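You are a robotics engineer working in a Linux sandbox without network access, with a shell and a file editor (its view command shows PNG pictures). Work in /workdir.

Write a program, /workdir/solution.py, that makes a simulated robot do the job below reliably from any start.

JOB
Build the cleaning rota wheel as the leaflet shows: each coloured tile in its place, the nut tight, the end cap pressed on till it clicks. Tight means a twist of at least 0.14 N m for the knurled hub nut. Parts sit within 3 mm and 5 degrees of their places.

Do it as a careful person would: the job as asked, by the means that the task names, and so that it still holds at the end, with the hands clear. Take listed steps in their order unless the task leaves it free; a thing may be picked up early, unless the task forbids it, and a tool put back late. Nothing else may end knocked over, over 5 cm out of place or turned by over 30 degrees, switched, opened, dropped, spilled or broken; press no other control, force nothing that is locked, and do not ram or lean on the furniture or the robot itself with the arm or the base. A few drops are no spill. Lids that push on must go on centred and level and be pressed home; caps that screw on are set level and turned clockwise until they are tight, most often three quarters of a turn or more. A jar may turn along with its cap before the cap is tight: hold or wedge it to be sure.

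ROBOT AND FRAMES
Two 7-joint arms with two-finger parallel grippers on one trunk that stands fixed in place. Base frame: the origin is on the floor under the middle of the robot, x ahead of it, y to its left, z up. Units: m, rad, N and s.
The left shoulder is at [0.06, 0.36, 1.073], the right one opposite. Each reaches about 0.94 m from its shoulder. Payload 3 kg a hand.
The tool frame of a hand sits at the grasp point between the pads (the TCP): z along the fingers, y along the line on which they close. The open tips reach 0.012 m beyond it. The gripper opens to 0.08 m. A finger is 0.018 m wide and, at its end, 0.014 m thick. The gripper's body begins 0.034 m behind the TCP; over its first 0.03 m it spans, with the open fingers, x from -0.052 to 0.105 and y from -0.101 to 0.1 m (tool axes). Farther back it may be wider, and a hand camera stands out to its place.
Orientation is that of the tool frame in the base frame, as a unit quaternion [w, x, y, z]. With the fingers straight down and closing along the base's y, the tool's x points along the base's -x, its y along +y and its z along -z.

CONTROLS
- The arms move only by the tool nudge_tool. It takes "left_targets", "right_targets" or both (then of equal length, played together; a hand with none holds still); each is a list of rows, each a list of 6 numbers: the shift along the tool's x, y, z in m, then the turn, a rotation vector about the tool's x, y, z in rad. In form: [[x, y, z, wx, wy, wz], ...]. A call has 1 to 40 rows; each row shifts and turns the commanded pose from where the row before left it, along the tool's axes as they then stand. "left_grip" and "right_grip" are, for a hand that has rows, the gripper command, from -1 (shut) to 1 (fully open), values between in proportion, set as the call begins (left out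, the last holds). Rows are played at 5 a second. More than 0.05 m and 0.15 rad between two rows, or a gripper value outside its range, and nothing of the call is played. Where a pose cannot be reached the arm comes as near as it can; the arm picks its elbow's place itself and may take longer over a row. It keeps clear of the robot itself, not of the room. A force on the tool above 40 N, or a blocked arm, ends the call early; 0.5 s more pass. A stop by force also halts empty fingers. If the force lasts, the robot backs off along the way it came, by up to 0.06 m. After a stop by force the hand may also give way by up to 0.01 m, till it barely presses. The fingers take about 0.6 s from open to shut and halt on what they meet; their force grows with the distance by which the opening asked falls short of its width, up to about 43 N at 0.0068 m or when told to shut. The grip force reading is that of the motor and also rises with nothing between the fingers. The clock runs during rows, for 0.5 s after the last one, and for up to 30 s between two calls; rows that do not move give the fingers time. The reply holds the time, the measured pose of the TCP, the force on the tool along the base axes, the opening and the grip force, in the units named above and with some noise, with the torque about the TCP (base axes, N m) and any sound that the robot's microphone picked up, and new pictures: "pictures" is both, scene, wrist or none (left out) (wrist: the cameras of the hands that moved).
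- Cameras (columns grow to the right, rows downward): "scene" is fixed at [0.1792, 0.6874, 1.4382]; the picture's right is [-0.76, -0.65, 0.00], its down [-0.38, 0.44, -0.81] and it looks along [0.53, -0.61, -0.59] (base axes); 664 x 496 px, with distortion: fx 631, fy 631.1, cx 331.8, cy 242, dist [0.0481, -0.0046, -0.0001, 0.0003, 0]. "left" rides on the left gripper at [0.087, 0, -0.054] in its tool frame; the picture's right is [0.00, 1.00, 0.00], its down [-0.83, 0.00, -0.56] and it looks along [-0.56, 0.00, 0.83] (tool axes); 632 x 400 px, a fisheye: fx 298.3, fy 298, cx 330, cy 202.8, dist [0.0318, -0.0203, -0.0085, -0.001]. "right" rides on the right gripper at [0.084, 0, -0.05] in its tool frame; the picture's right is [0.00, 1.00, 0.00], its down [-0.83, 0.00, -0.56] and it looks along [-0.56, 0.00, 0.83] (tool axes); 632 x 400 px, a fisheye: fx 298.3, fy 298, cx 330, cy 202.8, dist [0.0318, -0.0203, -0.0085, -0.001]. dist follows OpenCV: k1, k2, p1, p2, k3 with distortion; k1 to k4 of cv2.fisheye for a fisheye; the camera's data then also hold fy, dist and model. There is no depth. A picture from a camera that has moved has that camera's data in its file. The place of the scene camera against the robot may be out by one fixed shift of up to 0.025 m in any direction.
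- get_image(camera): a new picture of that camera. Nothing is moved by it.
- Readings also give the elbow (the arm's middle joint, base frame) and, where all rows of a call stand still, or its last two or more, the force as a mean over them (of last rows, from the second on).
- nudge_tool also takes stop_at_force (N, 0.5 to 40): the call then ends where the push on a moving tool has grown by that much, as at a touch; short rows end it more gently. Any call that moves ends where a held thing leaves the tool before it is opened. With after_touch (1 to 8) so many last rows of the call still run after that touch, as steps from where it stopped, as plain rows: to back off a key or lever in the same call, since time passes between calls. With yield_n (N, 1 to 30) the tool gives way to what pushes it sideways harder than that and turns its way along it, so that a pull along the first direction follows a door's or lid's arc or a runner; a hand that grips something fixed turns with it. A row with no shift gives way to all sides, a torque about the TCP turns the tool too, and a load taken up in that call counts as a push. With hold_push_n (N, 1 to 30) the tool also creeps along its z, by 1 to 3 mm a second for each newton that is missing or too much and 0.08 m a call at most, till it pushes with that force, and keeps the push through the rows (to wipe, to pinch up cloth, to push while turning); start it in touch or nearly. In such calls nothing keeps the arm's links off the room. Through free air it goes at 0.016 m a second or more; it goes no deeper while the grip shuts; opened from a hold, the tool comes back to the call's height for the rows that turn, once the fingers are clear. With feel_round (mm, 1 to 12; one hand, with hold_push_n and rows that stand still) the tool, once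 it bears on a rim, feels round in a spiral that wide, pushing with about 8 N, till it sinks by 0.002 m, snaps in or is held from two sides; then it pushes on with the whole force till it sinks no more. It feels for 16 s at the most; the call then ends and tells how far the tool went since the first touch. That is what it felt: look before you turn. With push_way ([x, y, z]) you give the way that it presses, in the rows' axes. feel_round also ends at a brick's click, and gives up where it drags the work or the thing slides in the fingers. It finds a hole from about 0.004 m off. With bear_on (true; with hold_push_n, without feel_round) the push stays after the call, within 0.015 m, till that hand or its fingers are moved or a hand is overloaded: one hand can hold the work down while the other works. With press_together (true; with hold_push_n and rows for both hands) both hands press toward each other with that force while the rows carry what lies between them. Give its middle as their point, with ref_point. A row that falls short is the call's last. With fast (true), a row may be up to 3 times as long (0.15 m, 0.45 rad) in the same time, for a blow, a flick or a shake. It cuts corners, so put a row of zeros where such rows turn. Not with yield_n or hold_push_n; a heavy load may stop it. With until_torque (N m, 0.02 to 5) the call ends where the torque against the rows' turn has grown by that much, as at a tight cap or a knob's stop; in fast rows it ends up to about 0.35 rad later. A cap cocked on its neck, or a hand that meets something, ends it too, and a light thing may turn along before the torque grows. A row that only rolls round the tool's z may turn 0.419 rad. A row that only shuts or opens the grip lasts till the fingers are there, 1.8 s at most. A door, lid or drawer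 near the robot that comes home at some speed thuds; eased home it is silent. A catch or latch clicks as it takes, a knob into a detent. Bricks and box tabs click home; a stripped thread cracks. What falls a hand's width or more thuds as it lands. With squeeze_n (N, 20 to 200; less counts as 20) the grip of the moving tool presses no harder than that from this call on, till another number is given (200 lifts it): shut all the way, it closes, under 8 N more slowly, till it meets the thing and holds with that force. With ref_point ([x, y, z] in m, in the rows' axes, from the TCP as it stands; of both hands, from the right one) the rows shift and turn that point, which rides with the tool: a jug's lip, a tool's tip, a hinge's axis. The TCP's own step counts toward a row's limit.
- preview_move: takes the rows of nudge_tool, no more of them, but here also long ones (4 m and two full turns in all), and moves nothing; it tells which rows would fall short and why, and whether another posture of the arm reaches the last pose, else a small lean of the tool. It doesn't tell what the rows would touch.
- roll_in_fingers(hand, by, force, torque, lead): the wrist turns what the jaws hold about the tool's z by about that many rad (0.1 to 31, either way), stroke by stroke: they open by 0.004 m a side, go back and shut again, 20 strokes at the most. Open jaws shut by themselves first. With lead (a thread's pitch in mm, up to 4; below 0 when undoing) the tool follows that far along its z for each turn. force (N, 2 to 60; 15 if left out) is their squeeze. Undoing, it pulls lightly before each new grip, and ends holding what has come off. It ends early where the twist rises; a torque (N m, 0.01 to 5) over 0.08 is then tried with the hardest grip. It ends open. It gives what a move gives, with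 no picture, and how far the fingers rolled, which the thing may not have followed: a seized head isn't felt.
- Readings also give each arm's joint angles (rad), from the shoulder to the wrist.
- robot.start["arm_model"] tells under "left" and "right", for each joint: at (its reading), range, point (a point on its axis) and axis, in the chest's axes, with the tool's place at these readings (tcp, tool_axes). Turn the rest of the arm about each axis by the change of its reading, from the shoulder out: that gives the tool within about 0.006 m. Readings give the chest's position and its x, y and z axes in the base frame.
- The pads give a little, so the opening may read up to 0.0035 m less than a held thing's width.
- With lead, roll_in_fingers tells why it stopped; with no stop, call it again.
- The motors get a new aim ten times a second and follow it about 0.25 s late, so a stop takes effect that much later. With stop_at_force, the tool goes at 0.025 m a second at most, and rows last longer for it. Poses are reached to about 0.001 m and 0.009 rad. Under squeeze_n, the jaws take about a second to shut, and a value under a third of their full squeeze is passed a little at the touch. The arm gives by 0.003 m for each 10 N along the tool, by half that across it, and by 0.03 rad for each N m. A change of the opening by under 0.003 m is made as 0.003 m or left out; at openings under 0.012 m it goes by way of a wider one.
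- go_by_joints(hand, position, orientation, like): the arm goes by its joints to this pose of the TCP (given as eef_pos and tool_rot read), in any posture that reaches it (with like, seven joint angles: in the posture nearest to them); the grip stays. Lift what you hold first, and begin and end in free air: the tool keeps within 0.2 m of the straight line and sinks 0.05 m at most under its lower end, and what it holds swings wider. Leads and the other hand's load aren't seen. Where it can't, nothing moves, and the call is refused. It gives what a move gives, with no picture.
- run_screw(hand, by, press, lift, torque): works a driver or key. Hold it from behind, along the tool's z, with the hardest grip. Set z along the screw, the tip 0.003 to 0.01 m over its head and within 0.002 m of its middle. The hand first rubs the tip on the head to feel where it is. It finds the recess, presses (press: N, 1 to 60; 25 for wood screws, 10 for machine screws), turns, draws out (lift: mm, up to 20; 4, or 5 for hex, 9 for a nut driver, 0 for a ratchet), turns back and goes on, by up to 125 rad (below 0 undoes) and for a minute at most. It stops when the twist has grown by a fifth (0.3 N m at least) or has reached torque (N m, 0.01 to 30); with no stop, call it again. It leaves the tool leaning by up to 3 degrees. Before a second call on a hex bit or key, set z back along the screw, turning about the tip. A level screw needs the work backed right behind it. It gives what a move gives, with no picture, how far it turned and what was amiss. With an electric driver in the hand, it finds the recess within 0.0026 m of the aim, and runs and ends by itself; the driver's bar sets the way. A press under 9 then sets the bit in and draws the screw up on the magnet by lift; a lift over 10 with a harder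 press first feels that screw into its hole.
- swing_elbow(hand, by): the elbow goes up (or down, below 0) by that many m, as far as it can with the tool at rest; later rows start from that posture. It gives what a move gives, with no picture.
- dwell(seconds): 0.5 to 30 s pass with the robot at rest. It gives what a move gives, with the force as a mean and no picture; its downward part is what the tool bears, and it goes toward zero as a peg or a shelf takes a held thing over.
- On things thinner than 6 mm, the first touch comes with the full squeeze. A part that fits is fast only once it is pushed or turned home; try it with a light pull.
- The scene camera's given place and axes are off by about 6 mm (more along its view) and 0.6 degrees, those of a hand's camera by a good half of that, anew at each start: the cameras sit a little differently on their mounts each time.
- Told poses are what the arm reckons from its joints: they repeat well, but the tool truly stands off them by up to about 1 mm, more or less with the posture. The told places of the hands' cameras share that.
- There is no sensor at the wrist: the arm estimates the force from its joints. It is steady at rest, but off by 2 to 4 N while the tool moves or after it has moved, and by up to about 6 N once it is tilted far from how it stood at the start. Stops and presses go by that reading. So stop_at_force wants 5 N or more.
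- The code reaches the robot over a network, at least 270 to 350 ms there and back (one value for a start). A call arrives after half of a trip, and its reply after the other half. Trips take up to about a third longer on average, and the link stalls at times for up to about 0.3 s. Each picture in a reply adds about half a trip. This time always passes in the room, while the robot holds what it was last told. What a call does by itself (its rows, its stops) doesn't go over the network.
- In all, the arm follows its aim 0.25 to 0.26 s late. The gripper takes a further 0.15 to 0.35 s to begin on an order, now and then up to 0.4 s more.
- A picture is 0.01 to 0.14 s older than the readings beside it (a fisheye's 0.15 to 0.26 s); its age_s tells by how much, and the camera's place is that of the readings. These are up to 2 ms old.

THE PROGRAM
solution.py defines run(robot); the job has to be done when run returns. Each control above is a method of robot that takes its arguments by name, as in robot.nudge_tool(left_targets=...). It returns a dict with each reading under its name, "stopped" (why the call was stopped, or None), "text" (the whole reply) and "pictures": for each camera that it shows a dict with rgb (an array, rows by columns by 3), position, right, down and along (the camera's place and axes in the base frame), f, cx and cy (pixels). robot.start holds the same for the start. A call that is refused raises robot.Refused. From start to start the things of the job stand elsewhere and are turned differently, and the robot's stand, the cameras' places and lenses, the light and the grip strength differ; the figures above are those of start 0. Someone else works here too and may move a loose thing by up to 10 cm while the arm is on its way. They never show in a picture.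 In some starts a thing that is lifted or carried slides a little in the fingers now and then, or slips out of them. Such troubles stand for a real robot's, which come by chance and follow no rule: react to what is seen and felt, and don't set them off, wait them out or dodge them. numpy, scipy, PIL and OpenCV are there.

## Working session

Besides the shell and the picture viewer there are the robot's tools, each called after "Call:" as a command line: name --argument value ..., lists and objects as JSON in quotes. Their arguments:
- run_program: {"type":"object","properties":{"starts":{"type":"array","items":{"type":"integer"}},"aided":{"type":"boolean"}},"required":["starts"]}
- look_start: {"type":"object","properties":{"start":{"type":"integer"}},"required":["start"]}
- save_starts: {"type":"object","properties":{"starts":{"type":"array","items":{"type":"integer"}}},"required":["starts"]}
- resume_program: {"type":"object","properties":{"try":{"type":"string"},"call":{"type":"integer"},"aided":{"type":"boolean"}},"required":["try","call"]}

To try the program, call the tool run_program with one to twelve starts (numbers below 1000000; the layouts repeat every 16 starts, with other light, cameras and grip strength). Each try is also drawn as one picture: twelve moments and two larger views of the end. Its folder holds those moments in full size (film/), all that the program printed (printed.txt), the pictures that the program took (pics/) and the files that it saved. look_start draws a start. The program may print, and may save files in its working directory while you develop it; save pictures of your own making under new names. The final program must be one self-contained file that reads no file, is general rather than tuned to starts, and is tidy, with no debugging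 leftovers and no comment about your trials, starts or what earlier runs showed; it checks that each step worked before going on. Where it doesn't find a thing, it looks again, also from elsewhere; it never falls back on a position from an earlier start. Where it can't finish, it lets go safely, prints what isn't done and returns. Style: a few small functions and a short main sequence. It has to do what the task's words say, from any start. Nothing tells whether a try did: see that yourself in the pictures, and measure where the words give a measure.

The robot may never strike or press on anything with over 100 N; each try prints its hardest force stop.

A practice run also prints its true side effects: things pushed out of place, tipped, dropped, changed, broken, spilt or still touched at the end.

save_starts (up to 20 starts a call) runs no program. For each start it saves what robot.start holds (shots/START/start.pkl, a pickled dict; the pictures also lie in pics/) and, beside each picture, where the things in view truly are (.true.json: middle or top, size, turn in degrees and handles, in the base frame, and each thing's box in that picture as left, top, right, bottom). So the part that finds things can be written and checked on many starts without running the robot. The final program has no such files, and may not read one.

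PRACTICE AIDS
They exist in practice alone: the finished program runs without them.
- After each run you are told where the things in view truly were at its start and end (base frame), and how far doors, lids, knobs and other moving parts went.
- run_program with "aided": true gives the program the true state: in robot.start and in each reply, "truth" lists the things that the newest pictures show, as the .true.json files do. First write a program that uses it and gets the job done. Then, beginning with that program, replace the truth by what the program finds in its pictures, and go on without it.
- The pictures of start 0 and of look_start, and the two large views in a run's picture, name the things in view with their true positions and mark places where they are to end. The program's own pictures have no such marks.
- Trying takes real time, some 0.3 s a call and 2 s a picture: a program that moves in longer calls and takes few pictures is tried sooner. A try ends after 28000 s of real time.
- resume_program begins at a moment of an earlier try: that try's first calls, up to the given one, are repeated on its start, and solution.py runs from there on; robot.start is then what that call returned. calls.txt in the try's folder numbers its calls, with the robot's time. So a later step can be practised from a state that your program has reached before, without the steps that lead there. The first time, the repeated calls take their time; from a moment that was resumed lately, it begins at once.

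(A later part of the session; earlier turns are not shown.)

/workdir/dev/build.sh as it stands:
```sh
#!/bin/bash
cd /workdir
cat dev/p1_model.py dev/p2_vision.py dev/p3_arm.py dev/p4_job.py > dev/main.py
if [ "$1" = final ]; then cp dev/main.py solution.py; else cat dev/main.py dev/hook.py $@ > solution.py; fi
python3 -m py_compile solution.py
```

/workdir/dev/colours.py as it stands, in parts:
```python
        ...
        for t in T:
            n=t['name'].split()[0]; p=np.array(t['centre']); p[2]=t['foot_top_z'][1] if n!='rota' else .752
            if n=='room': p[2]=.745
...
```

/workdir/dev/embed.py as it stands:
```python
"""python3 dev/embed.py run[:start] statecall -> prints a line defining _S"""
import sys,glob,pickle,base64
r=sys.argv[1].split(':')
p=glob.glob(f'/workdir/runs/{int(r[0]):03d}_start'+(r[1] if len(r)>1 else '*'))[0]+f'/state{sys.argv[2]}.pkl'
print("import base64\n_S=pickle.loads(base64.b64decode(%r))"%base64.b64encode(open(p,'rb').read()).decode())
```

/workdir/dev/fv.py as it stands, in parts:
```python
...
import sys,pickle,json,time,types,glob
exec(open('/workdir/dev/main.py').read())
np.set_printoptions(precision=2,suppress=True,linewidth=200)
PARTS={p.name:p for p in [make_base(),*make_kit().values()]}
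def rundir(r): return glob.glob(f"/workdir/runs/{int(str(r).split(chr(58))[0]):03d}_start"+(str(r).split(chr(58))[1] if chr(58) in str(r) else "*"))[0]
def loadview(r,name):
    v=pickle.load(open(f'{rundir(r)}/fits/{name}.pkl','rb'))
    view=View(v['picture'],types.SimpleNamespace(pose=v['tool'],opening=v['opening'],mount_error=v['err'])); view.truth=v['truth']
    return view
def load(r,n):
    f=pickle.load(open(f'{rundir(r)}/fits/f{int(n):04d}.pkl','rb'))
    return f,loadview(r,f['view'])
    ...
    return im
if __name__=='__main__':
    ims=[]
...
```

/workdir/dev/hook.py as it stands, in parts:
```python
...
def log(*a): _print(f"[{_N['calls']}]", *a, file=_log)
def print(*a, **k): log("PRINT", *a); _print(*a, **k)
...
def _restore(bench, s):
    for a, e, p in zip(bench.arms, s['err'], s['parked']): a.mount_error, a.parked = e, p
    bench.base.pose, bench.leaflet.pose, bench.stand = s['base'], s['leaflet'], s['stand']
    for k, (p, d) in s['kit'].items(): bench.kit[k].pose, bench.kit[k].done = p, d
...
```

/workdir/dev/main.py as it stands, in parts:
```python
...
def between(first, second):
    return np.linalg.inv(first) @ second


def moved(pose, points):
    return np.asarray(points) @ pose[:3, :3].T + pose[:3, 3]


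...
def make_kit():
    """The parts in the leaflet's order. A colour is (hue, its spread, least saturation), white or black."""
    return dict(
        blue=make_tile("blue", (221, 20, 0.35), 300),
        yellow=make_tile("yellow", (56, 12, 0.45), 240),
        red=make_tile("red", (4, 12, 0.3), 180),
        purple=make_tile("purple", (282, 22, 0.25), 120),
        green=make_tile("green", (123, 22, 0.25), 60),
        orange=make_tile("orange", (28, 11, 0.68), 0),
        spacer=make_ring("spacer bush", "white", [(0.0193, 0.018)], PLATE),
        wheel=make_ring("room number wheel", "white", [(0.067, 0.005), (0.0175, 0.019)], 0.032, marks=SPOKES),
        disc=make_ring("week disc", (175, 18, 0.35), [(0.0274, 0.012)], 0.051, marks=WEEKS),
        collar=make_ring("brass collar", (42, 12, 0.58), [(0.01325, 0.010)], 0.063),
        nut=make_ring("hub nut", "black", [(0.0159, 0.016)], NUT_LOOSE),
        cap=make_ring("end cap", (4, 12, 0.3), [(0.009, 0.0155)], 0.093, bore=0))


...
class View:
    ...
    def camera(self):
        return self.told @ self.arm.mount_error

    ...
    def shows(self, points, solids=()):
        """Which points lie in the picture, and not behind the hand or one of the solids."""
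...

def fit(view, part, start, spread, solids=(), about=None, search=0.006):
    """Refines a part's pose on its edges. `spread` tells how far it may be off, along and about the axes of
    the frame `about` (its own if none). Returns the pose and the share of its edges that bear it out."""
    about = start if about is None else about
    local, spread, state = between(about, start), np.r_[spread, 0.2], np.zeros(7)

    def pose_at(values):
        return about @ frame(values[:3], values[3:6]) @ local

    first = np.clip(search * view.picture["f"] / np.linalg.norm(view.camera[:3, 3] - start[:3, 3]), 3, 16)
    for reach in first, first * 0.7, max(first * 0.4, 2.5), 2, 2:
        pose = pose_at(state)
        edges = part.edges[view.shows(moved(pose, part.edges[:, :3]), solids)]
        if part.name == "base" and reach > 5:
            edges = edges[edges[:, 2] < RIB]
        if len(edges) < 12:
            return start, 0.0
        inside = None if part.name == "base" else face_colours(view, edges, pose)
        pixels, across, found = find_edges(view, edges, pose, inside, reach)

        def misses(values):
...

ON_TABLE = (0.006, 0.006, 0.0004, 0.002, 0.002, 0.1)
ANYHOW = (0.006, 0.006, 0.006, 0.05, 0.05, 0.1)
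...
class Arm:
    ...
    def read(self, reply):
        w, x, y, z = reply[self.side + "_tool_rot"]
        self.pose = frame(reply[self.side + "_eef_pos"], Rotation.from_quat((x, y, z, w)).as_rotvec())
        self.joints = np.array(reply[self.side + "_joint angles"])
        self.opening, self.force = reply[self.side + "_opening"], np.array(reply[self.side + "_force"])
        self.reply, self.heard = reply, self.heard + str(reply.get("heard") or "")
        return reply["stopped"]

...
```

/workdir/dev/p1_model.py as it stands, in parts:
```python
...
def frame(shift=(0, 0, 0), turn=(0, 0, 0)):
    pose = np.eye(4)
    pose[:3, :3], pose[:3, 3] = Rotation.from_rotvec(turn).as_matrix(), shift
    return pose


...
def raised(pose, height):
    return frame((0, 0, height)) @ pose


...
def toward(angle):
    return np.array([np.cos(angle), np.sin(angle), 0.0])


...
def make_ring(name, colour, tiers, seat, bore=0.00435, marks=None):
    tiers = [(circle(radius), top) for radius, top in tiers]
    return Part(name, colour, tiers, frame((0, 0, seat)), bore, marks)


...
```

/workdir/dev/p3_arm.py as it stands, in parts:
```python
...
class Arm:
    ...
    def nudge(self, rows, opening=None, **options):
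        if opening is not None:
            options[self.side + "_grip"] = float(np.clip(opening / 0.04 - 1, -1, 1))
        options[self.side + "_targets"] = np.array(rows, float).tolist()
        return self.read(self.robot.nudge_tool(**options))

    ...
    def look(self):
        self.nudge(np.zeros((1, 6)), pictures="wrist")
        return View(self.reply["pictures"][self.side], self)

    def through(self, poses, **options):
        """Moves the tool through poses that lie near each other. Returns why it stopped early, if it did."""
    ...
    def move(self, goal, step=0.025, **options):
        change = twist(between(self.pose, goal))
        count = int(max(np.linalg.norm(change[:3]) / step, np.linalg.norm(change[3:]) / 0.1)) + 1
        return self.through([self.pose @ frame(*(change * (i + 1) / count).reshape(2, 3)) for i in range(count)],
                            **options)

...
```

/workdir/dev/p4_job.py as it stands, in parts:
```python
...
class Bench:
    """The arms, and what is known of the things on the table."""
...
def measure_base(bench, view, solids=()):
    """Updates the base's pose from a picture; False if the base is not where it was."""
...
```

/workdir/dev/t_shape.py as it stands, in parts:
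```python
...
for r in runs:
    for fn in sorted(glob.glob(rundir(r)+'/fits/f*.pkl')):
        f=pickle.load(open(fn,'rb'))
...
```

View /tmp/v.png

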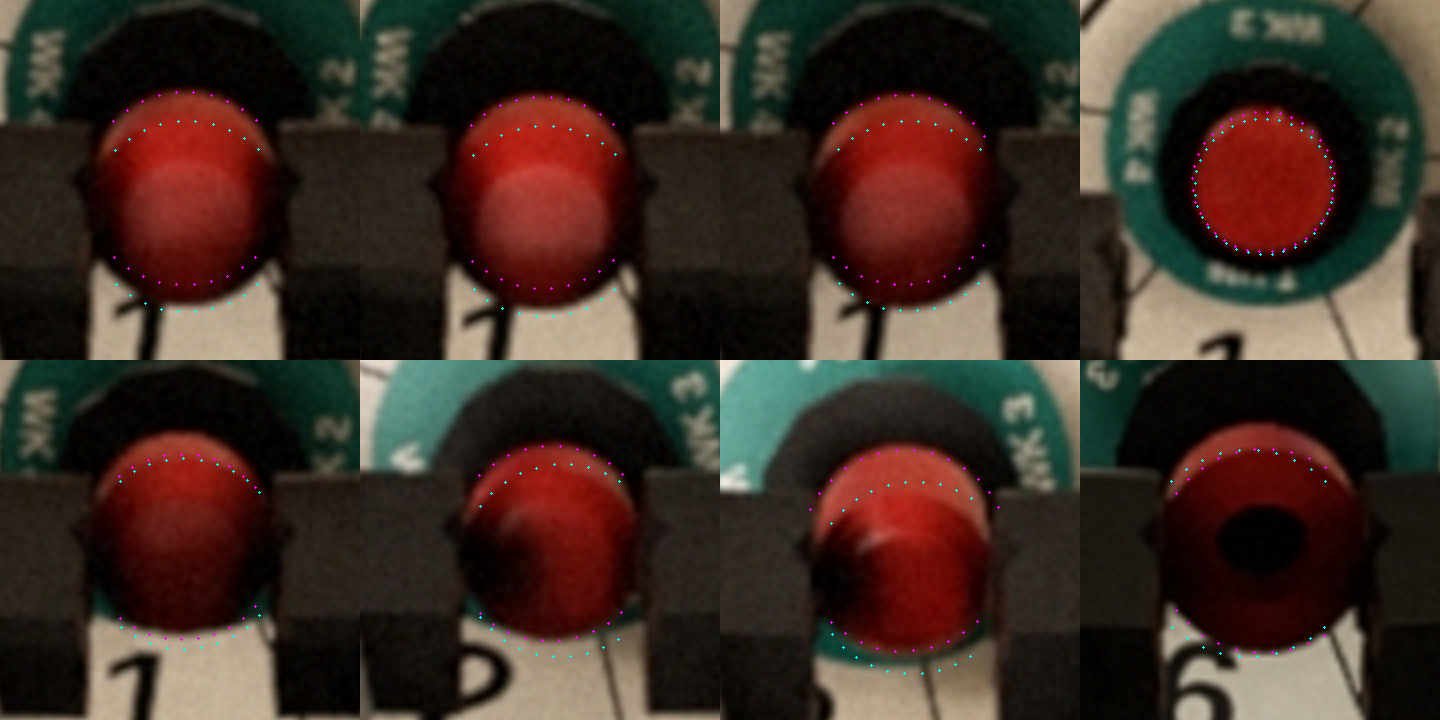

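```bash
cd /workdir; cat > dev/t_sil.py <<'E'
import sys,os; args=sys.argv[1:]; sys.argv=['x']
src=open('/workdir/dev/fv.py').read().split("if __name__")[0]
exec(src)
main=open('/workdir/dev/main.py').read()
s=main[main.index('def fit('):main.index('ON_TABLE = ')]
s=s.replace("def fit(","def fit2(").replace("edges = part.edges[view.shows(moved(pose, part.edges[:, :3]), solids)]",
"edges = contour(part, between(pose, view.camera)[:3, 3]); edges = edges[view.shows(moved(pose, edges[:, :3]), solids)]")
exec(s)
def contour(part, eye):
    edges=part.edges.copy()
    facing=(np.sum(edges[:,3:]*(eye-edges[:,:3]),axis=1)>0)&(np.sum(edges[:,3:5]*edges[:,:2],axis=1)>0)
    edges[facing,2]=0
    return edges
TN={'end cap':'end cap','hub nut':'nut','brass collar':'collar','spacer bush':'spacer','week disc':'week disc'}
import copy
for name in args:
  part=PARTS[name]; p2=copy.deepcopy(part)
  if name=='end cap': p2.edges[:,2]=0.014
  for run in ('9:4','10:4','11:4','12:4','13:4','14:1','14:2','14:5'):
    d=rundir(run)
    for fn in sorted(glob.glob(d+'/fits/f*.pkl')):
        f=pickle.load(open(fn,'rb'))
        if f['name']!=name: continue
        v=loadview(run,f['view'])
        t=[t for t in (v.truth or []) if TN[name] in t['name']]
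        if not t or t[0]['tilt']>20: continue
        T=np.r_[t[0]['centre'][:2],t[0]['foot_top_z'][0]]
        if np.linalg.norm(T-f['start'][:3,3])>0.012: continue
        out=[]
        for F,p in ((fit,part),(fit2,p2)):
            pose,share=F(v,p,f['start'],f['spread'],f['solids'],f['about'],f['search'])
            out.append(f"{share:.2f} err {(pose[:3,3]-T)*1e3} chg {(pose[:3,3]-f['start'][:3,3])*1e3}".ljust(62))
        kind='hand' if f['about'] is not None else 'table' if f['spread'][2]<0.001 else 'post' if f['spread'][0]<0.001 else 'any'
        print(name[:6],run,fn[-8:-4],kind.ljust(5),'%.2f'%np.linalg.norm(v.camera[:3,3]-T),*out)
E
python3 dev/t_sil.py "end cap" "hub nut"
```

```text
end ca 9:4 0046 table 0.51 1.00 err [-1.25 -0.35 -0.05] chg [ 2.75  7.65 -0.05]           1.00 err [-1.69 -1.97 -0.03] chg [ 2.31  6.03 -0.03]          
end ca 11:4 0003 table 0.16 0.97 err [-0.17 -1.36  0.05] chg [ 1.09 -1.01  0.1 ]           0.72 err [-0.35 -2.02 -0.09] chg [ 0.9  -1.66 -0.04]          
end ca 11:4 0004 hand  0.12 0.65 err [-0.28 -0.37  0.81] chg [0.51 0.09 0.75]              0.57 err [-1.33 -3.27 -5.12] chg [-0.54 -2.81 -5.18]          
end ca 11:4 0005 hand  0.12 0.65 err [ 0.27 -0.67  0.25] chg [ 0.3   0.05 -0.66]           0.73 err [ 0.4  -0.63  1.92] chg [0.43 0.09 1.02]             
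end ca 11:4 0007 hand  0.12 0.73 err [ 1.92  0.98 -1.37] chg [ 0.85  1.48 -1.37]           0.86 err [ 0.94 -0.43  1.26] chg [-0.13  0.07  1.26]          
end ca 11:4 0009 any   0.12 0.68 err [ 1.58 -0.31 -2.23] chg [-0.12 -0.59 -1.01]           0.81 err [ 0.2  -2.27 -7.3 ] chg [-1.5  -2.54 -6.08]          
end ca 11:4 0010 any   0.14 0.72 err [ 1.09 -1.07  4.28] chg [ 0.38 -0.51  7.92]           1.00 err [ 0.98 -1.17  3.3 ] chg [ 0.27 -0.61  6.94]          
end ca 12:4 0001 any   0.14 0.81 err [ 1.96 -0.49 -1.36] chg [ 1.25  0.07 -0.72]           0.89 err [ 1.11 -0.51  0.79] chg [0.4  0.04 1.43]             
end ca 12:4 0002 any   0.13 0.69 err [ 2.03 -0.69 -1.65] chg [ 1.32 -0.13  1.99]           0.81 err [ 1.55 -0.45  0.17] chg [0.84 0.11 3.81]             
end ca 14:1 0028 table 0.54 1.00 err [ 0.97  2.21 -0.06] chg [ 2.97  8.21 -0.06]           1.00 err [ 0.64 -0.05 -0.04] chg [ 2.64  5.95 -0.04]          
end ca 14:1 0049 table 0.54 0.36 err [ -3.2  -14.84   0.05] chg [-1.2  -8.84  0.05]        0.97 err [ 0.32  0.59 -0.05] chg [ 2.32  6.59 -0.05]          
end ca 14:1 0070 table 0.54 1.00 err [ 0.83  2.23 -0.06] chg [ 2.83  8.23 -0.06]           1.00 err [ 0.33  0.36 -0.04] chg [ 2.33  6.36 -0.04]          
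end ca 14:1 0132 table 0.17 0.94 err [-0.17  0.04  0.06] chg [-1.   -2.19  0.11]           0.72 err [-0.59  0.66 -0.08] chg [-1.42 -1.57 -0.02]          
end ca 14:1 0133 hand  0.12 0.75 err [ 2.33 -0.21 -0.45] chg [ 2.54  0.11 -0.1 ]           0.86 err [ 0.44 -0.24  0.96] chg [0.65 0.08 1.31]             
end ca 14:1 0135 hand  0.12 0.55 err [ 2.38  0.07 -0.62] chg [ 2.61  0.1  -0.41]           0.86 err [0.44 0.18 0.93] chg [0.67 0.21 1.14]                
end ca 14:1 0136 hand  0.12 0.55 err [ 1.39  0.44 -6.73] chg [ 1.63  0.47 -6.53]           0.86 err [0.45 0.19 0.82] chg [0.68 0.22 1.03]                
end ca 14:1 0138 table 0.54 0.97 err [ 1.06  2.07 -0.05] chg [ 2.06  7.07 -0.05]           1.00 err [ 0.53  0.12 -0.04] chg [ 1.53  5.12 -0.04]          
end ca 14:1 0139 table 0.17 0.94 err [ 0.14 -0.48  0.1 ] chg [-0.92 -2.56  0.15]           0.81 err [-0.32  0.17 -0.05] chg [-1.38 -1.91  0.  ]          
end ca 14:1 0140 hand  0.13 0.55 err [ 2.54 -0.18 -0.81] chg [ 2.2   0.48 -1.11]           1.00 err [ 0.85 -0.36  1.87] chg [0.51 0.31 1.57]             
end ca 14:1 0141 hand  0.13 0.64 err [ 1.77 -0.01 -2.24] chg [ 1.43  0.65 -2.54]           1.00 err [ 0.87 -0.34  1.81] chg [0.53 0.32 1.51]             
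end ca 14:1 0144 any   0.17 0.81 err [ 0.29 -0.25  4.8 ] chg [ 0.81 -0.    4.35]           1.00 err [0.16 0.08 4.44] chg [0.67 0.33 3.99]                
end ca 14:1 0145 any   0.18 0.83 err [ 0.26 -0.44  6.07] chg [-0.03 -0.19  1.27]           0.97 err [ 0.37 -0.32  5.85] chg [ 0.08 -0.08  1.05]          
end ca 14:1 0146 hand  0.13 0.45 err [ 0.32 -0.55  2.36] chg [ 0.08  0.18 -3.02]           0.82 err [ 0.9  -0.29  4.82] chg [ 0.65  0.44 -0.55]          
end ca 14:1 0147 hand  0.13 0.70 err [ 0.17 -0.47  0.04] chg [-0.08  0.26 -5.34]           0.82 err [ 0.84 -0.28  4.45] chg [ 0.6   0.45 -0.93]          
end ca 14:1 0150 any   0.18 0.75 err [ 1.65 -0.43  7.46] chg [0.91 0.01 6.95]              1.00 err [ 1.05 -0.29  3.71] chg [0.31 0.14 3.2 ]             
end ca 14:1 0151 any   0.18 0.78 err [ 0.15  1.5  10.55] chg [-1.5   1.93  3.09]           1.00 err [0.71 0.29 5.92] chg [-0.93  0.72 -1.54]             
end ca 14:1 0152 hand  0.14 0.75 err [ 1.55  3.26 11.48] chg [-0.28  1.94  0.72]           0.85 err [1.41 1.13 7.58] chg [-0.42 -0.19 -3.19]             
end ca 14:2 0033 table 0.41 1.00 err [ 0.66 -0.07 -0.01] chg [ 3.66  1.93 -0.01]           0.83 err [-0.57 -0.09 -0.01] chg [ 2.43  1.91 -0.01]          
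end ca 14:2 0055 table 0.41 1.00 err [ 0.82  0.03 -0.  ] chg [ 3.82  2.03 -0.  ]           0.86 err [-0.28  0.07 -0.01] chg [ 2.72  2.07 -0.01]          
end ca 14:2 0104 table 0.41 0.75 err [ 0.75 -0.1  -0.01] chg [ 3.75  1.9  -0.01]           0.81 err [-0.48  0.13 -0.01] chg [ 2.52  2.13 -0.01]          
end ca 14:2 0211 table 0.41 1.00 err [ 0.66  0.13 -0.01] chg [ 3.66  2.13 -0.01]           0.86 err [-0.54  0.13 -0.01] chg [ 2.46  2.13 -0.01]          
end ca 14:2 0321 table 0.41 0.36 err [-1.49 -3.15 -0.01] chg [ 1.51 -1.15 -0.01]           0.75 err [-0.3   0.16 -0.01] chg [ 2.7   2.16 -0.01]          
end ca 14:2 0368 table 0.63 0.86 err [-0.45  1.17  0.05] chg [-1.45 -8.83  0.05]           0.36 err [ 2.56  9.81 -0.  ] chg [ 1.56 -0.19 -0.  ]          
end ca 14:2 0451 table 0.41 1.00 err [ 0.59  0.09 -0.  ] chg [ 3.59  2.09 -0.  ]           0.81 err [-0.49  0.12 -0.01] chg [ 2.51  2.12 -0.01]          
end ca 14:2 0562 table 0.41 1.00 err [ 0.66  0.21 -0.01] chg [ 3.66  2.21 -0.01]           0.83 err [-0.39  0.21 -0.01] chg [ 2.61  2.21 -0.01]          
end ca 14:5 0033 table 0.51 1.00 err [-1.69  0.18 -0.04] chg [ 3.31  6.18 -0.04]           1.00 err [-2.22 -1.13 -0.03] chg [ 2.78  4.87 -0.03]          
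end ca 14:5 0062 table 0.51 1.00 err [-1.8   0.28 -0.04] chg [ 3.2   6.28 -0.04]           1.00 err [-2.16 -1.27 -0.03] chg [ 2.84  4.73 -0.03]          
end ca 14:5 0074 table 0.51 1.00 err [-1.71  0.05 -0.04] chg [ 3.29  6.05 -0.04]           1.00 err [-2.17 -1.46 -0.03] chg [ 2.83  4.54 -0.03]          
end ca 14:5 0104 table 0.51 0.97 err [-1.67  0.1  -0.04] chg [ 3.33  6.1  -0.04]           1.00 err [-2.22 -1.31 -0.03] chg [ 2.78  4.69 -0.03]          
end ca 14:5 0148 table 0.16 1.00 err [-0.02 -0.45  0.02] chg [ 1.65 -0.55  0.06]           0.72 err [-0.08 -0.99 -0.04] chg [ 1.59 -1.09 -0.01]          
end ca 14:5 0149 hand  0.11 0.60 err [ 1.04  0.79 -0.52] chg [ 1.33  1.49 -0.45]           0.74 err [ 0.55 -0.78  1.81] chg [ 0.84 -0.08  1.89]          
end ca 14:5 0152 any   0.16 0.75 err [-0.   -0.82  3.64] chg [0.42 0.3  3.27]              1.00 err [ 0.04 -1.07  2.54] chg [0.46 0.05 2.16]             
hub nu 9:4 0043 table 0.50 0.92 err [-0.61 -1.39 -0.01] chg [ 0.39 -8.39 -0.01]           0.75 err [-0.53 -0.57  0.05] chg [ 0.47 -7.57  0.05]          
hub nu 10:4 0001 table 0.14 0.96 err [ 0.85 -0.86  0.29] chg [1.46 0.52 0.29]              0.73 err [ 0.97 -1.04  0.11] chg [1.58 0.34 0.11]             
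hub nu 10:4 0002 hand  0.11 0.98 err [ 0.65 -0.88  1.38] chg [0.08 0.76 0.7 ]              0.71 err [ 0.82 -1.19  1.19] chg [0.25 0.45 0.51]             
hub nu 10:4 0003 hand  0.11 0.86 err [ 0.53 -0.13  1.62] chg [ 0.71 -0.98 -0.34]           0.69 err [ 0.69 -0.43  1.44] chg [ 0.87 -1.29 -0.52]          
hub nu 10:4 0005 hand  0.11 0.81 err [1.28 0.12 1.85] chg [ 0.26 -0.5  -0.44]              0.69 err [ 1.51 -0.3   1.6 ] chg [ 0.49 -0.93 -0.68]          
hub nu 10:4 0007 any   0.11 0.81 err [ 0.87 -0.53  1.68] chg [ 0.27 -0.79 -0.47]           0.50 err [ 5.08 -8.24 -2.81] chg [ 4.48 -8.51 -4.96]          
hub nu 10:4 0008 any   0.11 0.13 err [3.23 0.22 7.15] chg [ 3.39 -0.99 -1.  ]              0.19 err [-0.04  3.38  9.13] chg [0.12 2.16 0.99]             
hub nu 10:4 0009 any   0.11 0.15 err [0.73 1.89 8.56] chg [0.81 0.37 0.73]                 0.35 err [-0.59  0.99  7.87] chg [-0.51 -0.53  0.04]          
hub nu 11:4 0001 any   0.11 0.65 err [ 0.61 -1.49  1.25] chg [-0.25 -1.5   2.94]           0.58 err [ 0.85 -3.16  0.45] chg [-0.01 -3.17  2.13]          
hub nu 11:4 0002 any   0.11 0.60 err [ 1.23 -0.58  0.41] chg [ 0.37 -0.59  1.1 ]           0.33 err [ 5.42 -0.92 -1.45] chg [ 4.56 -0.93 -0.76]          
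hub nu 14:1 0027 table 0.49 0.94 err [ 1.06  0.97 -0.06] chg [ 0.06 -1.03 -0.06]           0.73 err [ 1.14  1.31 -0.02] chg [ 0.14 -0.69 -0.02]          
hub nu 14:1 0048 table 0.49 0.94 err [ 0.73  1.52 -0.06] chg [-0.27 -2.48 -0.06]           0.69 err [ 0.94  2.08 -0.01] chg [-0.06 -1.92 -0.01]          
hub nu 14:1 0069 table 0.49 0.94 err [ 0.71  1.42 -0.05] chg [-0.29 -2.58 -0.05]           0.69 err [ 0.79  1.93 -0.  ] chg [-0.21 -2.07 -0.  ]          
hub nu 14:1 0123 table 0.17 0.77 err [ 0.46  0.22 -0.19] chg [-0.25 -1.19 -0.14]           0.85 err [ 0.43  0.15 -0.25] chg [-0.27 -1.27 -0.2 ]          
hub nu 14:1 0124 hand  0.13 0.80 err [ 0.42 -0.42 -0.48] chg [ 0.01 -0.29  0.01]           0.64 err [-0.21 -1.84 -2.23] chg [-0.62 -1.71 -1.74]          
hub nu 14:1 0127 any   0.17 0.81 err [ 0.29 -1.28 -2.37] chg [-0.36 -1.   -2.34]           0.72 err [-0.46 -2.12 -2.93] chg [-1.11 -1.83 -2.91]          
hub nu 14:1 0129 post  0.15 0.65 err [ 0.14  0.44 -0.28] chg [-0.64  0.33 -1.84]           0.38 err [ 0.16  0.44 -0.25] chg [-0.62  0.33 -1.82]          
hub nu 14:2 0030 table 0.44 0.92 err [-0.05 -0.11 -0.06] chg [ 0.95  0.89 -0.06]           0.71 err [-0.17  0.02 -0.04] chg [ 0.83  1.02 -0.04]          
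hub nu 14:2 0054 table 0.44 0.92 err [ 0.24  0.   -0.07] chg [ 1.24  1.   -0.07]           0.65 err [ 0.19  0.17 -0.05] chg [ 1.19  1.17 -0.05]          
hub nu 14:2 0100 table 0.44 0.90 err [-0.02  0.12 -0.08] chg [ 0.98  1.12 -0.08]           0.62 err [-0.26  0.41 -0.06] chg [ 0.74  1.41 -0.06]          
hub nu 14:2 0207 table 0.44 0.94 err [-0.08 -0.24 -0.07] chg [ 0.92  0.76 -0.07]           0.69 err [-0.12 -0.2  -0.07] chg [ 0.88  0.8  -0.07]          
hub nu 14:2 0317 table 0.44 0.94 err [ 0.18 -0.12 -0.07] chg [ 1.18  0.88 -0.07]           0.63 err [ 0.05 -0.02 -0.06] chg [ 1.05  0.98 -0.06]          
hub nu 14:2 0447 table 0.44 0.92 err [-0.16  0.03 -0.08] chg [ 0.84  1.03 -0.08]           0.69 err [-0.31  0.16 -0.07] chg [ 0.69  1.16 -0.07]          
hub nu 14:2 0556 table 0.44 0.88 err [-0.01 -0.22 -0.06] chg [ 0.99  0.78 -0.06]           0.63 err [-0.12 -0.09 -0.06] chg [ 0.88  0.91 -0.06]          
hub nu 14:5 0032 table 0.49 0.96 err [-1.72 -2.12 -0.04] chg [-1.72 -4.12 -0.04]           0.77 err [-1.83 -2.22 -0.07] chg [-1.83 -4.22 -0.07]          
hub nu 14:5 0061 table 0.49 0.94 err [-1.93 -2.   -0.02] chg [-1.93 -4.   -0.02]           0.75 err [-1.89 -1.82 -0.02] chg [-1.89 -3.82 -0.02]          
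hub nu 14:5 0073 table 0.49 0.96 err [-1.77 -2.09 -0.03] chg [-1.77 -4.09 -0.03]           0.75 err [-1.69 -2.02 -0.03] chg [-1.69 -4.02 -0.03]          
hub nu 14:5 0103 table 0.49 0.96 err [-1.62 -2.09 -0.04] chg [-1.62 -4.09 -0.04]           0.79 err [-1.63 -2.37 -0.07] chg [-1.63 -4.37 -0.07]          
hub nu 14:5 0139 table 0.16 0.81 err [-0.2  -1.35  0.18] chg [1.43 0.74 0.22]              0.87 err [-0.2  -1.39  0.11] chg [1.42 0.69 0.15]             
hub nu 14:5 0140 hand  0.11 0.85 err [ 0.74 -1.1   1.69] chg [ 0.77 -0.3  -1.39]           0.75 err [ 0.53 -1.94  0.87] chg [ 0.57 -1.14 -2.21]          
hub nu 14:5 0143 any   0.16 0.83 err [ 0.22 -1.31 -0.15] chg [ 0.06 -0.41 -0.13]           0.83 err [-0.01 -1.96 -0.66] chg [-0.18 -1.06 -0.64]          
hub nu 14:5 0145 post  0.14 0.69 err [-0.27  0.28  0.62] chg [-0.48  0.26 -1.34]           0.46 err [-0.25  0.32  0.54] chg [-0.45  0.3  -1.42]          
```

```bash
cd /workdir; python3 dev/embed.py 14:2 206 > /tmp/s.py; cat > /tmp/x.py <<'E'
def _run(robot):
    bench = Bench(robot); _restore(bench, _S)
    arm = bench.arms[1]
    top = raised(arm.pose, 0.005)
    down = (arm.pose[:3, :3].T @ (0, 0, -1)).tolist()
    def catch(k):
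        arm.move(raised(top, 0), 0.005)
        for j in range(4):
            goal = frame(0.001 * toward(k * 1.3 + j * 1.5)) @ top
            arm.move(goal)
            if arm.move(raised(goal, -0.012), 0.003, stop_at_force=7): return True
            arm.move(top, 0.005)
        return False
    for k in range(3):
        if not catch(k): log('no catch'); continue
        log('FEEL')
        arm.nudge(np.zeros((3, 6)), hold_push_n=5, feel_round=2, push_way=down)
    for k in range(3, 7):
        if not catch(k): log('no catch'); continue
        log('SPIRAL')
        p = raised(arm.pose, -0.0015)
        arm.through([frame(r * toward(a)) @ p for r, a in zip(np.r_[np.linspace(0.0004, 0.0015, 8), np.linspace(0.0015, 0, 16)], np.arange(24) * 0.8)], stop_at_force=15)
        arm.move(raised(p, -0.008), 0.003, stop_at_force=7)
    arm.move(top, 0.005)
    measure_base(bench, arm.look())
E
dev/build.sh /tmp/s.py /tmp/x.py; sed -n 220,224p runs/014_start2/calls.txt | cut -c1-200
```

```text
220 477.5 s nudge_tool
221 479.3 s nudge_tool
222 481.8 s nudge_tool
223 483.0 s nudge_tool
224 484.2 s nudge_tool
```

Call:
resume_program --try "014_start2" --call 222 --aided true

```text
start 2: the program ran to its end; ended at 602 s after 43 calls; force stops 0; side effects: rota bush is still touched; picture: runs/015_start2/film.png
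truly, at the start (base frame, m): rota base middle [0.684, 0.045, 0.79], turned -96.0 degrees; red chore tile middle [0.759, 0.298, 0.748], turned -80.0 degrees; yellow chore tile middle [0.573, 0.277, 0.748], turned -112.0 degrees; blue chore tile middle [0.696, -0.185, 0.748], turned -91.0 degrees; orange chore tile middle [0.767, -0.191, 0.748], turned -86.0 degrees; green chore tile middle [0.681, 0.3, 0.748], turned -84.0 degrees; purple chore tile middle [0.623, -0.192, 0.748], turned -83.0 degrees; spacer bush middle [0.88, -0.112, 0.749], turned -112.0 degrees; room number wheel middle [0.89, 0.368, 0.749], turned -105.0 degrees; week disc middle [0.849, -0.277, 0.746], turned -97.0 degrees; brass collar middle [0.832, 0.23, 0.745], turned -86.0 degrees; knurled hub nut middle [0.857, -0.183, 0.748], turned -98.0 degrees; end cap middle [0.555, -0.198, 0.748], turned -104.0 degrees
truly, at the end (base frame, m): rota base middle [0.685, 0.047, 0.79], turned -95.0 degrees; red chore tile middle [0.615, 0.053, 0.762], turned -96.0 degrees; yellow chore tile middle [0.649, -0.021, 0.762], turned -35.0 degrees; blue chore tile middle [0.73, -0.029, 0.762], turned 25.0 degrees; orange chore tile middle [0.778, 0.038, 0.762], turned 85.0 degrees; green chore tile middle [0.745, 0.112, 0.762], turned 144.0 degrees; purple chore tile middle [0.663, 0.121, 0.762], turned -155.0 degrees; spacer bush middle [0.696, 0.046, 0.826], turned -98.0 degrees; room number wheel middle [0.89, 0.368, 0.749], turned -105.0 degrees; week disc middle [0.849, -0.277, 0.746], turned -97.0 degrees; brass collar middle [0.832, 0.23, 0.745], turned -86.0 degrees; knurled hub nut middle [0.857, -0.183, 0.748], turned -98.0 degrees; end cap middle [0.555, -0.198, 0.748], turned -104.0 degrees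; leaflet middle [1.059, -0.025, 0.873], turned -83.0 degrees
```

```bash
cd /workdir; cut -c1-600 runs/015_start2/log.txt | sed 's/the force on the tool changed by as much as was asked.*/FORCE/; s/.push_way.: \[[^]]*\]//'
```

```text
[1]   . nudge r 2  t=483.1 [0.6923, 0.0418, 0.8349] F [-1.9, 3.1, 0.0] op 0.037  
[2]   . nudge r 1  t=484.1 [0.6923, 0.0417, 0.8357] F [-2.1, 2.3, -1.0] op 0.037  
[3]   . nudge r 5 {'stop_at_force': 7} t=485.8 [0.6929, 0.0414, 0.8296] F [-1.4, 2.1, -0.7] op 0.037  stopped in row 4 (right hand): FORCE
[3] FEEL
[4]   . nudge r 3 {'hold_push_n': 5, 'feel_round': 2, } t=508.3 [0.691, 0.0392, 0.7711] F [-1.3, 3.5, 1.0] op 0.037  the right tool went since the first touch: [-0.0018, -0.0024, -0.0003] | stopped in row 3 (right hand): it sank and bears again, or is held from two sides; the commanded pose is now the measured one
[5]   . nudge r 13  t=511.7 [0.6922, 0.0406, 0.8349] F [-6.5, -2.2, -1.9] op 0.037  
[6]   . nudge r 1  t=512.7 [0.6933, 0.0421, 0.8358] F [-2.9, -2.0, -0.5] op 0.037  
[7]   . nudge r 5 {'stop_at_force': 7} t=514.5 [0.6932, 0.0426, 0.8303] F [-3.4, -1.0, 0.4] op 0.037  stopped in row 5 (right hand): FORCE
[7] FEEL
[8]   . nudge r 3 {'hold_push_n': 5, 'feel_round': 2, } t=524.2 [0.6929, 0.0421, 0.7711] F [-1.7, 2.5, 0.2] op 0.037  the right tool went since the first touch: [-0.0002, -0.0004, -0.0589] | stopped in row 3 (right hand): it sank and bears again, or is held from two sides; the commanded pose is now the measured one
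[9]   . nudge r 13  t=527.6 [0.6921, 0.0421, 0.8359] F [-0.3, 1.4, -2.1] op 0.037  
[10]   . nudge r 1  t=528.6 [0.6924, 0.0423, 0.8349] F [-0.9, 0.0, -0.5] op 0.037  
[11]   . nudge r 4 {'stop_at_force': 7} t=530.4 [0.6925, 0.0424, 0.8302] F [0.5, -2.0, 0.6] op 0.037  stopped in row 4 (right hand): FORCE
[11] FEEL
[12]   . nudge r 3 {'hold_push_n': 5, 'feel_round': 2, } t=540.4 [0.6928, 0.0412, 0.772] F [-1.7, 0.1, 0.4] op 0.037  the right tool went since the first touch: [0.0006, -0.0007, -0.0582] | stopped in row 3 (right hand): it sank and bears again, or is held from two sides; the commanded pose is now the measured one
[13]   . nudge r 13  t=543.8 [0.6923, 0.0422, 0.8349] F [-2.9, 3.0, 0.8] op 0.037  
[14]   . nudge r 1  t=545.0 [0.6918, 0.0414, 0.8353] F [-0.6, 2.9, 1.8] op 0.037  
[15]   . nudge r 5 {'stop_at_force': 7} t=547.0 [0.6921, 0.0414, 0.8224] F [-0.8, 3.0, -1.0] op 0.037  
[16]   . nudge r 3  t=548.4 [0.6919, 0.0411, 0.8359] F [-2.2, 2.8, 1.4] op 0.037  
[17]   . nudge r 1  t=549.4 [0.6928, 0.0417, 0.8355] F [-1.2, 2.1, -1.6] op 0.037  
[18]   . nudge r 5 {'stop_at_force': 7} t=551.2 [0.6931, 0.0413, 0.8237] F [-4.6, 2.6, -0.2] op 0.037  
[19]   . nudge r 3  t=552.6 [0.6926, 0.0407, 0.8349] F [-0.8, 1.7, 0.4] op 0.037  
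[20]   . nudge r 1  t=553.6 [0.6931, 0.0421, 0.8342] F [-3.6, -0.7, -0.7] op 0.037  
[21]   . nudge r 4 {'stop_at_force': 7} t=555.2 [0.6932, 0.0419, 0.83] F [-5.6, -1.6, 0.1] op 0.037  stopped in row 4 (right hand): FORCE
[21] SPIRAL
[22]   . nudge r 24 {'stop_at_force': 15} t=560.8 [0.6932, 0.042, 0.83] F [-5.4, -3.7, 3.3] op 0.037  
[23]   . nudge r 4 {'stop_at_force': 7} t=562.3 [0.6931, 0.0422, 0.83] F [-3.5, -1.4, 1.2] op 0.037  stopped in row 4 (right hand): FORCE
[24]   . nudge r 2  t=563.5 [0.6926, 0.0424, 0.8348] F [-2.8, 0.5, 0.5] op 0.037  
[25]   . nudge r 1  t=564.5 [0.6931, 0.0417, 0.8363] F [-1.1, 2.4, -1.0] op 0.037  
[26]   . nudge r 5 {'stop_at_force': 7} t=566.3 [0.6932, 0.041, 0.83] F [-1.1, 2.1, 1.5] op 0.037  stopped in row 5 (right hand): FORCE
[26] SPIRAL
[27]   . nudge r 24 {'stop_at_force': 15} t=571.9 [0.6923, 0.0415, 0.8279] F [-1.3, 1.4, -0.7] op 0.0366  
[28]   . nudge r 3 {'stop_at_force': 7} t=573.2 [0.6924, 0.0409, 0.8207] F [-3.0, 2.5, 0.3] op 0.0366  
[29]   . nudge r 3  t=574.6 [0.6923, 0.0413, 0.835] F [-5.2, 1.6, -1.7] op 0.0366  
[30]   . nudge r 1  t=575.6 [0.6928, 0.0416, 0.8355] F [-7.7, -1.7, -0.8] op 0.0366  
[31]   . nudge r 5 {'stop_at_force': 7} t=577.5 [0.6943, 0.0422, 0.8242] F [-4.9, -0.4, 1.3] op 0.0366  
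[32]   . nudge r 3  t=578.8 [0.6938, 0.0425, 0.8352] F [-1.1, 1.8, -1.7] op 0.0366  
[33]   . nudge r 1  t=579.8 [0.693, 0.0422, 0.8351] F [2.8, 1.7, -0.2] op 0.0366  
[34]   . nudge r 4 {'stop_at_force': 7} t=581.6 [0.6928, 0.0422, 0.8302] F [-0.7, -0.3, 0.1] op 0.0366  stopped in row 4 (right hand): FORCE
[34] SPIRAL
[35]   . nudge r 24 {'stop_at_force': 15} t=587.2 [0.6921, 0.0425, 0.8299] F [2.3, -0.3, 2.5] op 0.0366  
[36]   . nudge r 4 {'stop_at_force': 7} t=588.7 [0.6922, 0.0426, 0.8299] F [-0.7, -0.4, 1.6] op 0.0366  stopped in row 3 (right hand): FORCE
[37]   . nudge r 2  t=589.9 [0.6922, 0.042, 0.8342] F [2.8, 1.2, 0.7] op 0.0366  
[38]   . nudge r 1  t=590.9 [0.692, 0.0425, 0.835] F [0.8, -0.2, -0.6] op 0.0366  
[39]   . nudge r 4 {'stop_at_force': 7} t=592.6 [0.6925, 0.0429, 0.8301] F [-0.7, -0.1, 0.6] op 0.0366  stopped in row 4 (right hand): FORCE
[39] SPIRAL
[40]   . nudge r 24 {'stop_at_force': 15} t=598.2 [0.6927, 0.043, 0.83] F [-0.3, -3.4, 4.4] op 0.0366  
[41]   . nudge r 4 {'stop_at_force': 7} t=599.7 [0.6924, 0.043, 0.83] F [-1.1, -2.3, 2.3] op 0.0366  stopped in row 3 (right hand): FORCE
[42]   . nudge r 2  t=600.9 [0.6922, 0.0426, 0.8338] F [1.5, -0.6, -2.8] op 0.0366  
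[43]   fit#1 base share=0.84 at [697.48  44.79 740.66] h=-5.7 tilt=0.2 change [0.92 1.2  0.21] r[-0.02 -0.14  0.03]
[43] END cpu 1.100216788
```

```bash
cd /workdir; grep -h "in_place" runs/009*/log.txt runs/01[0-4]*/log.txt | grep -v tile | sort -k3,4 | cut -c1-120; grep -h "in_place" runs/014*/log.txt | grep tile | cut -c1-120; grep -h -i "snap\|heard" runs/01*/log.txt | cut -c1-420; awk '/> press_cap/{f=1} f{print}' runs/014_start5/log.txt | cut -c1-220
```

```text
[302] in_place brass collar True [0.02 0.36 0.01] r[ 0.25  0.55 -0.  ]
[311] in_place brass collar True [-0.13  0.1  -0.61] r[-0.26  0.54 -0.  ]
[373] in_place end cap True [0.45 0.25 3.27] r[-0.86  0.97 -0.03]
[389] in_place end cap False [0.79 0.14 4.35] r[-0.31  1.39 -0.  ]
[389] in_place end cap False [0.79 0.14 4.35] r[-0.31  1.39 -0.  ]
[406] in_place end cap False [0.89 0.18 6.95] r[-0.41  1.97  0.  ]
[406] in_place end cap False [0.89 0.18 6.95] r[-0.41  1.97  0.  ]
[319] in_place hub nut True [-0.23 -1.03 -2.34] r[-0.52  0.05  0.01]
[328] in_place hub nut True [ 0.01 -0.42 -0.13] r[0.23 0.72 0.02]
[264] in_place room number wheel True [ 0.24  0.19 -0.58] r[ 0.34  0.53 -0.02]
[277] in_place room number wheel True [ 0.28 -0.29 -0.55] r[-0.08  0.18  0.35]
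[247] in_place spacer bush True [-0.13 -0.24  0.76] r[0.26 0.05 0.  ]
[257] in_place spacer bush True [ 0.07 -0.31 -0.28] r[-1.5   0.26  0.  ]
[284] in_place week disc True [-0.01 -0.66 -1.11] r[ 0.14 -0.56  0.  ]
[294] in_place week disc True [-0.34 -0.48 -0.58] r[-0.28  0.18  0.  ]
[63] in_place blue tile True [ 0.17  0.02 -0.01] r[-0.34 -0.93  0.49]
[120] in_place yellow tile True [ 0.39 -0.38 -0.37] r[-0.75  0.51  0.01]
[138] in_place red tile True [ 0.63  0.16 -1.44] r[-1.07  0.8  -0.07]
[167] in_place purple tile True [-0.12 -0.76  0.37] r[-0.49  0.13 -0.07]
[187] in_place green tile True [-0.49  0.91 -0.78] r[-1.17 -0.33 -0.3 ]
[230] in_place orange tile True [-0.25  0.06  0.23] r[-2.47  0.86 -0.71]
[62] in_place blue tile True [ 0.32 -0.62 -0.72] r[-1.43 -0.8   0.45]
[108] in_place yellow tile True [ 0.25 -0.44 -0.1 ] r[-0.63  0.42 -0.05]
[123] in_place red tile True [ 0.77  0.34 -1.32] r[-1.35  1.29 -0.2 ]
[152] in_place purple tile True [-0.42 -0.29 -0.71] r[2.24 2.16 0.15]
[169] in_place green tile True [ 0.1   0.17 -0.85] r[-0.99 -0.67 -0.37]
[206] in_place orange tile True [-0.31 -0.54  0.56] r[-0.63 -0.43  0.28]
[64] in_place blue tile True [ 0.22 -0.04 -0.76] r[-1.69  0.17 -0.01]
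[94] in_place yellow tile True [-0.34 -0.28 -0.34] r[0.07 0.35 0.33]
[109] in_place red tile True [ 0.18 -0.1  -0.85] r[0.07 0.76 0.11]
[169] in_place purple tile True [-0.29 -0.19 -0.31] r[ 0.78  0.37 -0.46]
[201] in_place green tile True [ 0.05  0.79 -1.03] r[-1.67 -0.62 -0.27]
[241] in_place orange tile True [-0.37 -0.49  0.48] r[-0.08 -0.66 -0.2 ]
[16]   . nudge r 3 {'stop_at_force': 30} t=967.6 [0.6745, 0.058, 0.8623] F [0.5, -1.1, 0.6] op 0.0  heard: snap
[16] {'stopped': None, 't': 967.6, 'heard': 'snap'}
[382]   . nudge l 13 {'stop_at_force': 15} t=1016.7 [0.7546, 0.0453, 0.8609] F [-2.1, 0.6, 2.9] op 0.0  heard: snap | stopped in row 9 (left hand): the force on the tool changed by as much as was asked; the commanded pose now lies on the row's line, as far along as the tool got
[373] > press_cap
[374]   . nudge r 2  t=999.9 [0.7508, 0.0392, 0.9301] F [0.9, 1.6, -1.9] op 0.0272  
[375]   . go_by r 0  t=1003.3 [0.3996, -0.3595, 1.0401] F [1.2, 2.4, -2.5] op 0.0272 ('q', [0.028, -0.628, -0.026, 2.747, -0.017, 1.023, 0.014]) 
[376]   . go_by l 0  t=1006.6 [0.7545, 0.0444, 0.9302] F [-0.7, 1.4, 0.9] op 0.0353 ('q', [0.391, 0.848, 0.054, 1.148, -0.04, 1.148, -0.764]) 
[377]   . nudge l 2  t=1007.9 [0.7551, 0.0447, 0.8925] F [-1.2, 1.2, 2.4] op 0.0353  
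[378]   . nudge l 1 {'left_grip': 0.15} t=1009.1 [0.755, 0.0447, 0.8921] F [-0.8, 0.9, 2.2] op 0.0463  
[379]   fit#153 base share=0.95 at [754.48  45.28 739.68] h=5.6 tilt=0.1 change [ 0.03  0.62 -0.69] r[ 0.05 -0.02 -0.1 ]
[380]   . nudge l 1 {'left_grip': -1.0} t=1012.4 [0.755, 0.0447, 0.8921] F [-0.8, 0.9, 2.3] op 0.0  
[381]   . nudge l 2 {'stop_at_force': 10} t=1014.0 [0.7546, 0.0455, 0.8738] F [-0.5, 1.2, 1.5] op 0.0  
[382]   . nudge l 13 {'stop_at_force': 15} t=1016.7 [0.7546, 0.0453, 0.8609] F [-2.1, 0.6, 2.9] op 0.0  heard: snap | stopped in row 9 (left hand): the force on the tool changed by as much as was asked; the commanded pos
[383]   . nudge l 3  t=1018.1 [0.7542, 0.0457, 0.8734] F [-1.3, 2.0, -0.5] op 0.0  
[384]   . nudge l 1  t=1019.2 [0.7542, 0.0455, 0.8915] F [-0.9, 1.6, 1.2] op 0.0  
[384] < press_cap True cpu 0.1
[385]   . nudge l 2  t=1020.4 [0.7544, 0.0453, 0.93] F [-1.2, 1.0, 1.3] op 0.0  
[386]   . go_by l 0  t=1023.8 [0.4195, 0.5201, 1.0401] F [0.4, 1.9, 1.1] op 0.0 ('q', [-0.37, -0.44, -0.047, 2.606, -0.026, 0.97, -0.398]) 
[386] END cpu 83.848479092
```

```bash
cd /workdir; cat > /tmp/a.py <<'E'
import sys; sys.argv=['x']
src=open('/workdir/dev/t_sil.py').read().split("for name in args:")[0]
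exec(src)
part=PARTS['end cap']; data=[]
for run in ('9:4','11:4','12:4','14:1','14:2','14:5'):
    for fn in sorted(glob.glob(rundir(run)+'/fits/f*.pkl')):
        f=pickle.load(open(fn,'rb'))
        if f['name']!='end cap': continue
        v=loadview(run,f['view'])
        t=[t for t in (v.truth or []) if 'end cap' in t['name']]
        if not t or t[0]['tilt']>5: continue
        T=np.r_[t[0]['centre'][:2],t[0]['foot_top_z'][0]]
        if np.linalg.norm(T-f['start'][:3,3])>0.012 or np.linalg.norm(v.camera[:3,3]-T)>0.2 or f['search']>0.007: continue
        data.append((f,v,T,'hand' if f['about'] is not None else 'table' if f['spread'][2]<0.001 else 'any'))
for r in (0.009,0.0092,0.0094):
  for h in (0.011,0.0125,0.014,0.0155):
    p=make_ring('end cap',part.colour,[(r,0.0155)],0.093,bore=0); p.edges[:,2]=h
    res={}
    for f,v,T,k in data:
        s=f['start'].copy(); s[:3,3]=T
        pose,share=fit2(v,p,s,f['spread'],f['solids'],f['about'],f['search'])
        res.setdefault(k,[]).append(np.r_[(pose[:3,3]-T)*1e3,share])
    print(r,h,*[f"{k} {np.mean(x,0)} sd {np.std(x,0)[:3]}".ljust(56) for k,x in res.items()])
E
python3 /tmp/a.py
```

```text
0.009 0.011 table [-0.5  -0.63  0.07  0.78] sd [0.26 1.51 0.04]      hand [ 0.53 -0.5  -0.13  0.71] sd [0.37 0.65 3.29]       any [-0.22 -0.55  5.85  0.91] sd [1.63 0.59 3.52]       
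0.009 0.0125 table [-0.44 -0.62  0.    0.72] sd [0.21 1.29 0.03]      hand [ 0.73 -0.45  1.09  0.78] sd [0.36 0.62 3.31]       any [ 0.19 -0.59  3.96  0.94] sd [0.77 0.63 3.36]       
0.009 0.014 table [-0.33 -0.52 -0.01  0.76] sd [0.19 1.02 0.02]      hand [ 0.7  -0.32  1.18  0.78] sd [0.28 0.37 1.53]       any [ 0.66 -0.64  2.    0.94] sd [0.48 0.69 3.49]       
0.009 0.0155 table [-0.22 -0.49 -0.03  0.76] sd [0.14 0.74 0.01]      hand [ 0.64 -0.33 -0.03  0.78] sd [0.43 0.38 0.83]       any [ 1.1  -0.7   0.14  0.91] sd [1.33 0.75 3.82]       
0.0092 0.011 table [-0.51 -0.63 -0.01  0.8 ] sd [0.25 1.42 0.03]      hand [ 0.59 -0.55  1.24  0.76] sd [0.37 0.71 3.61]       any [-0.15 -0.73  3.38  0.91] sd [1.   0.71 3.49]       
0.0092 0.0125 table [-0.4  -0.57 -0.04  0.76] sd [0.22 1.15 0.02]      hand [ 0.59 -0.47  1.34  0.77] sd [0.31 0.52 1.87]       any [ 0.26 -0.77  1.5   0.93] sd [0.35 0.76 3.13]       
0.0092 0.014 table [-0.29 -0.53 -0.07  0.78] sd [0.17 0.88 0.02]      hand [ 0.49 -0.52 -0.11  0.78] sd [0.42 0.48 1.33]       any [ 0.73 -0.82 -0.39  0.95] sd [1.02 0.83 3.16]       
0.0092 0.0155 table [-0.16 -0.54 -0.11  0.76] sd [0.11 0.65 0.05]      hand [ 0.38 -0.63 -1.42  0.78] sd [0.45 0.56 1.1 ]       any [ 1.17 -0.87 -2.22  0.93] sd [1.91 0.9  3.29]       
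0.0094 0.011 table [-0.47 -0.62 -0.07  0.77] sd [0.25 1.29 0.03]      hand [ 0.48 -0.56  1.59  0.78] sd [0.36 0.59 1.91]       any [-0.06 -0.91  0.96  0.9 ] sd [0.49 0.87 3.46]       
0.0094 0.0125 table [-0.35 -0.55 -0.1   0.79] sd [0.2  1.02 0.03]      hand [ 0.39 -0.57  0.16  0.78] sd [0.52 0.52 1.09]       any [ 0.35 -0.98 -0.94  0.92] sd [0.72 0.96 2.99]       
0.0094 0.014 table [-0.22 -0.56 -0.15  0.77] sd [0.15 0.79 0.05]      hand [ 0.3  -0.62 -1.21  0.78] sd [0.63 0.57 0.83]       any [ 0.78 -1.04 -2.9   0.94] sd [1.65 1.   2.79]       
0.0094 0.0155 table [-0.06 -0.54 -0.18  0.7 ] sd [0.13 0.54 0.07]      hand [-0.06 -0.8  -2.44  0.8 ] sd [0.43 0.68 0.77]       any [ 1.17 -1.05 -4.61  0.94] sd [2.61 1.05 3.06]       
```

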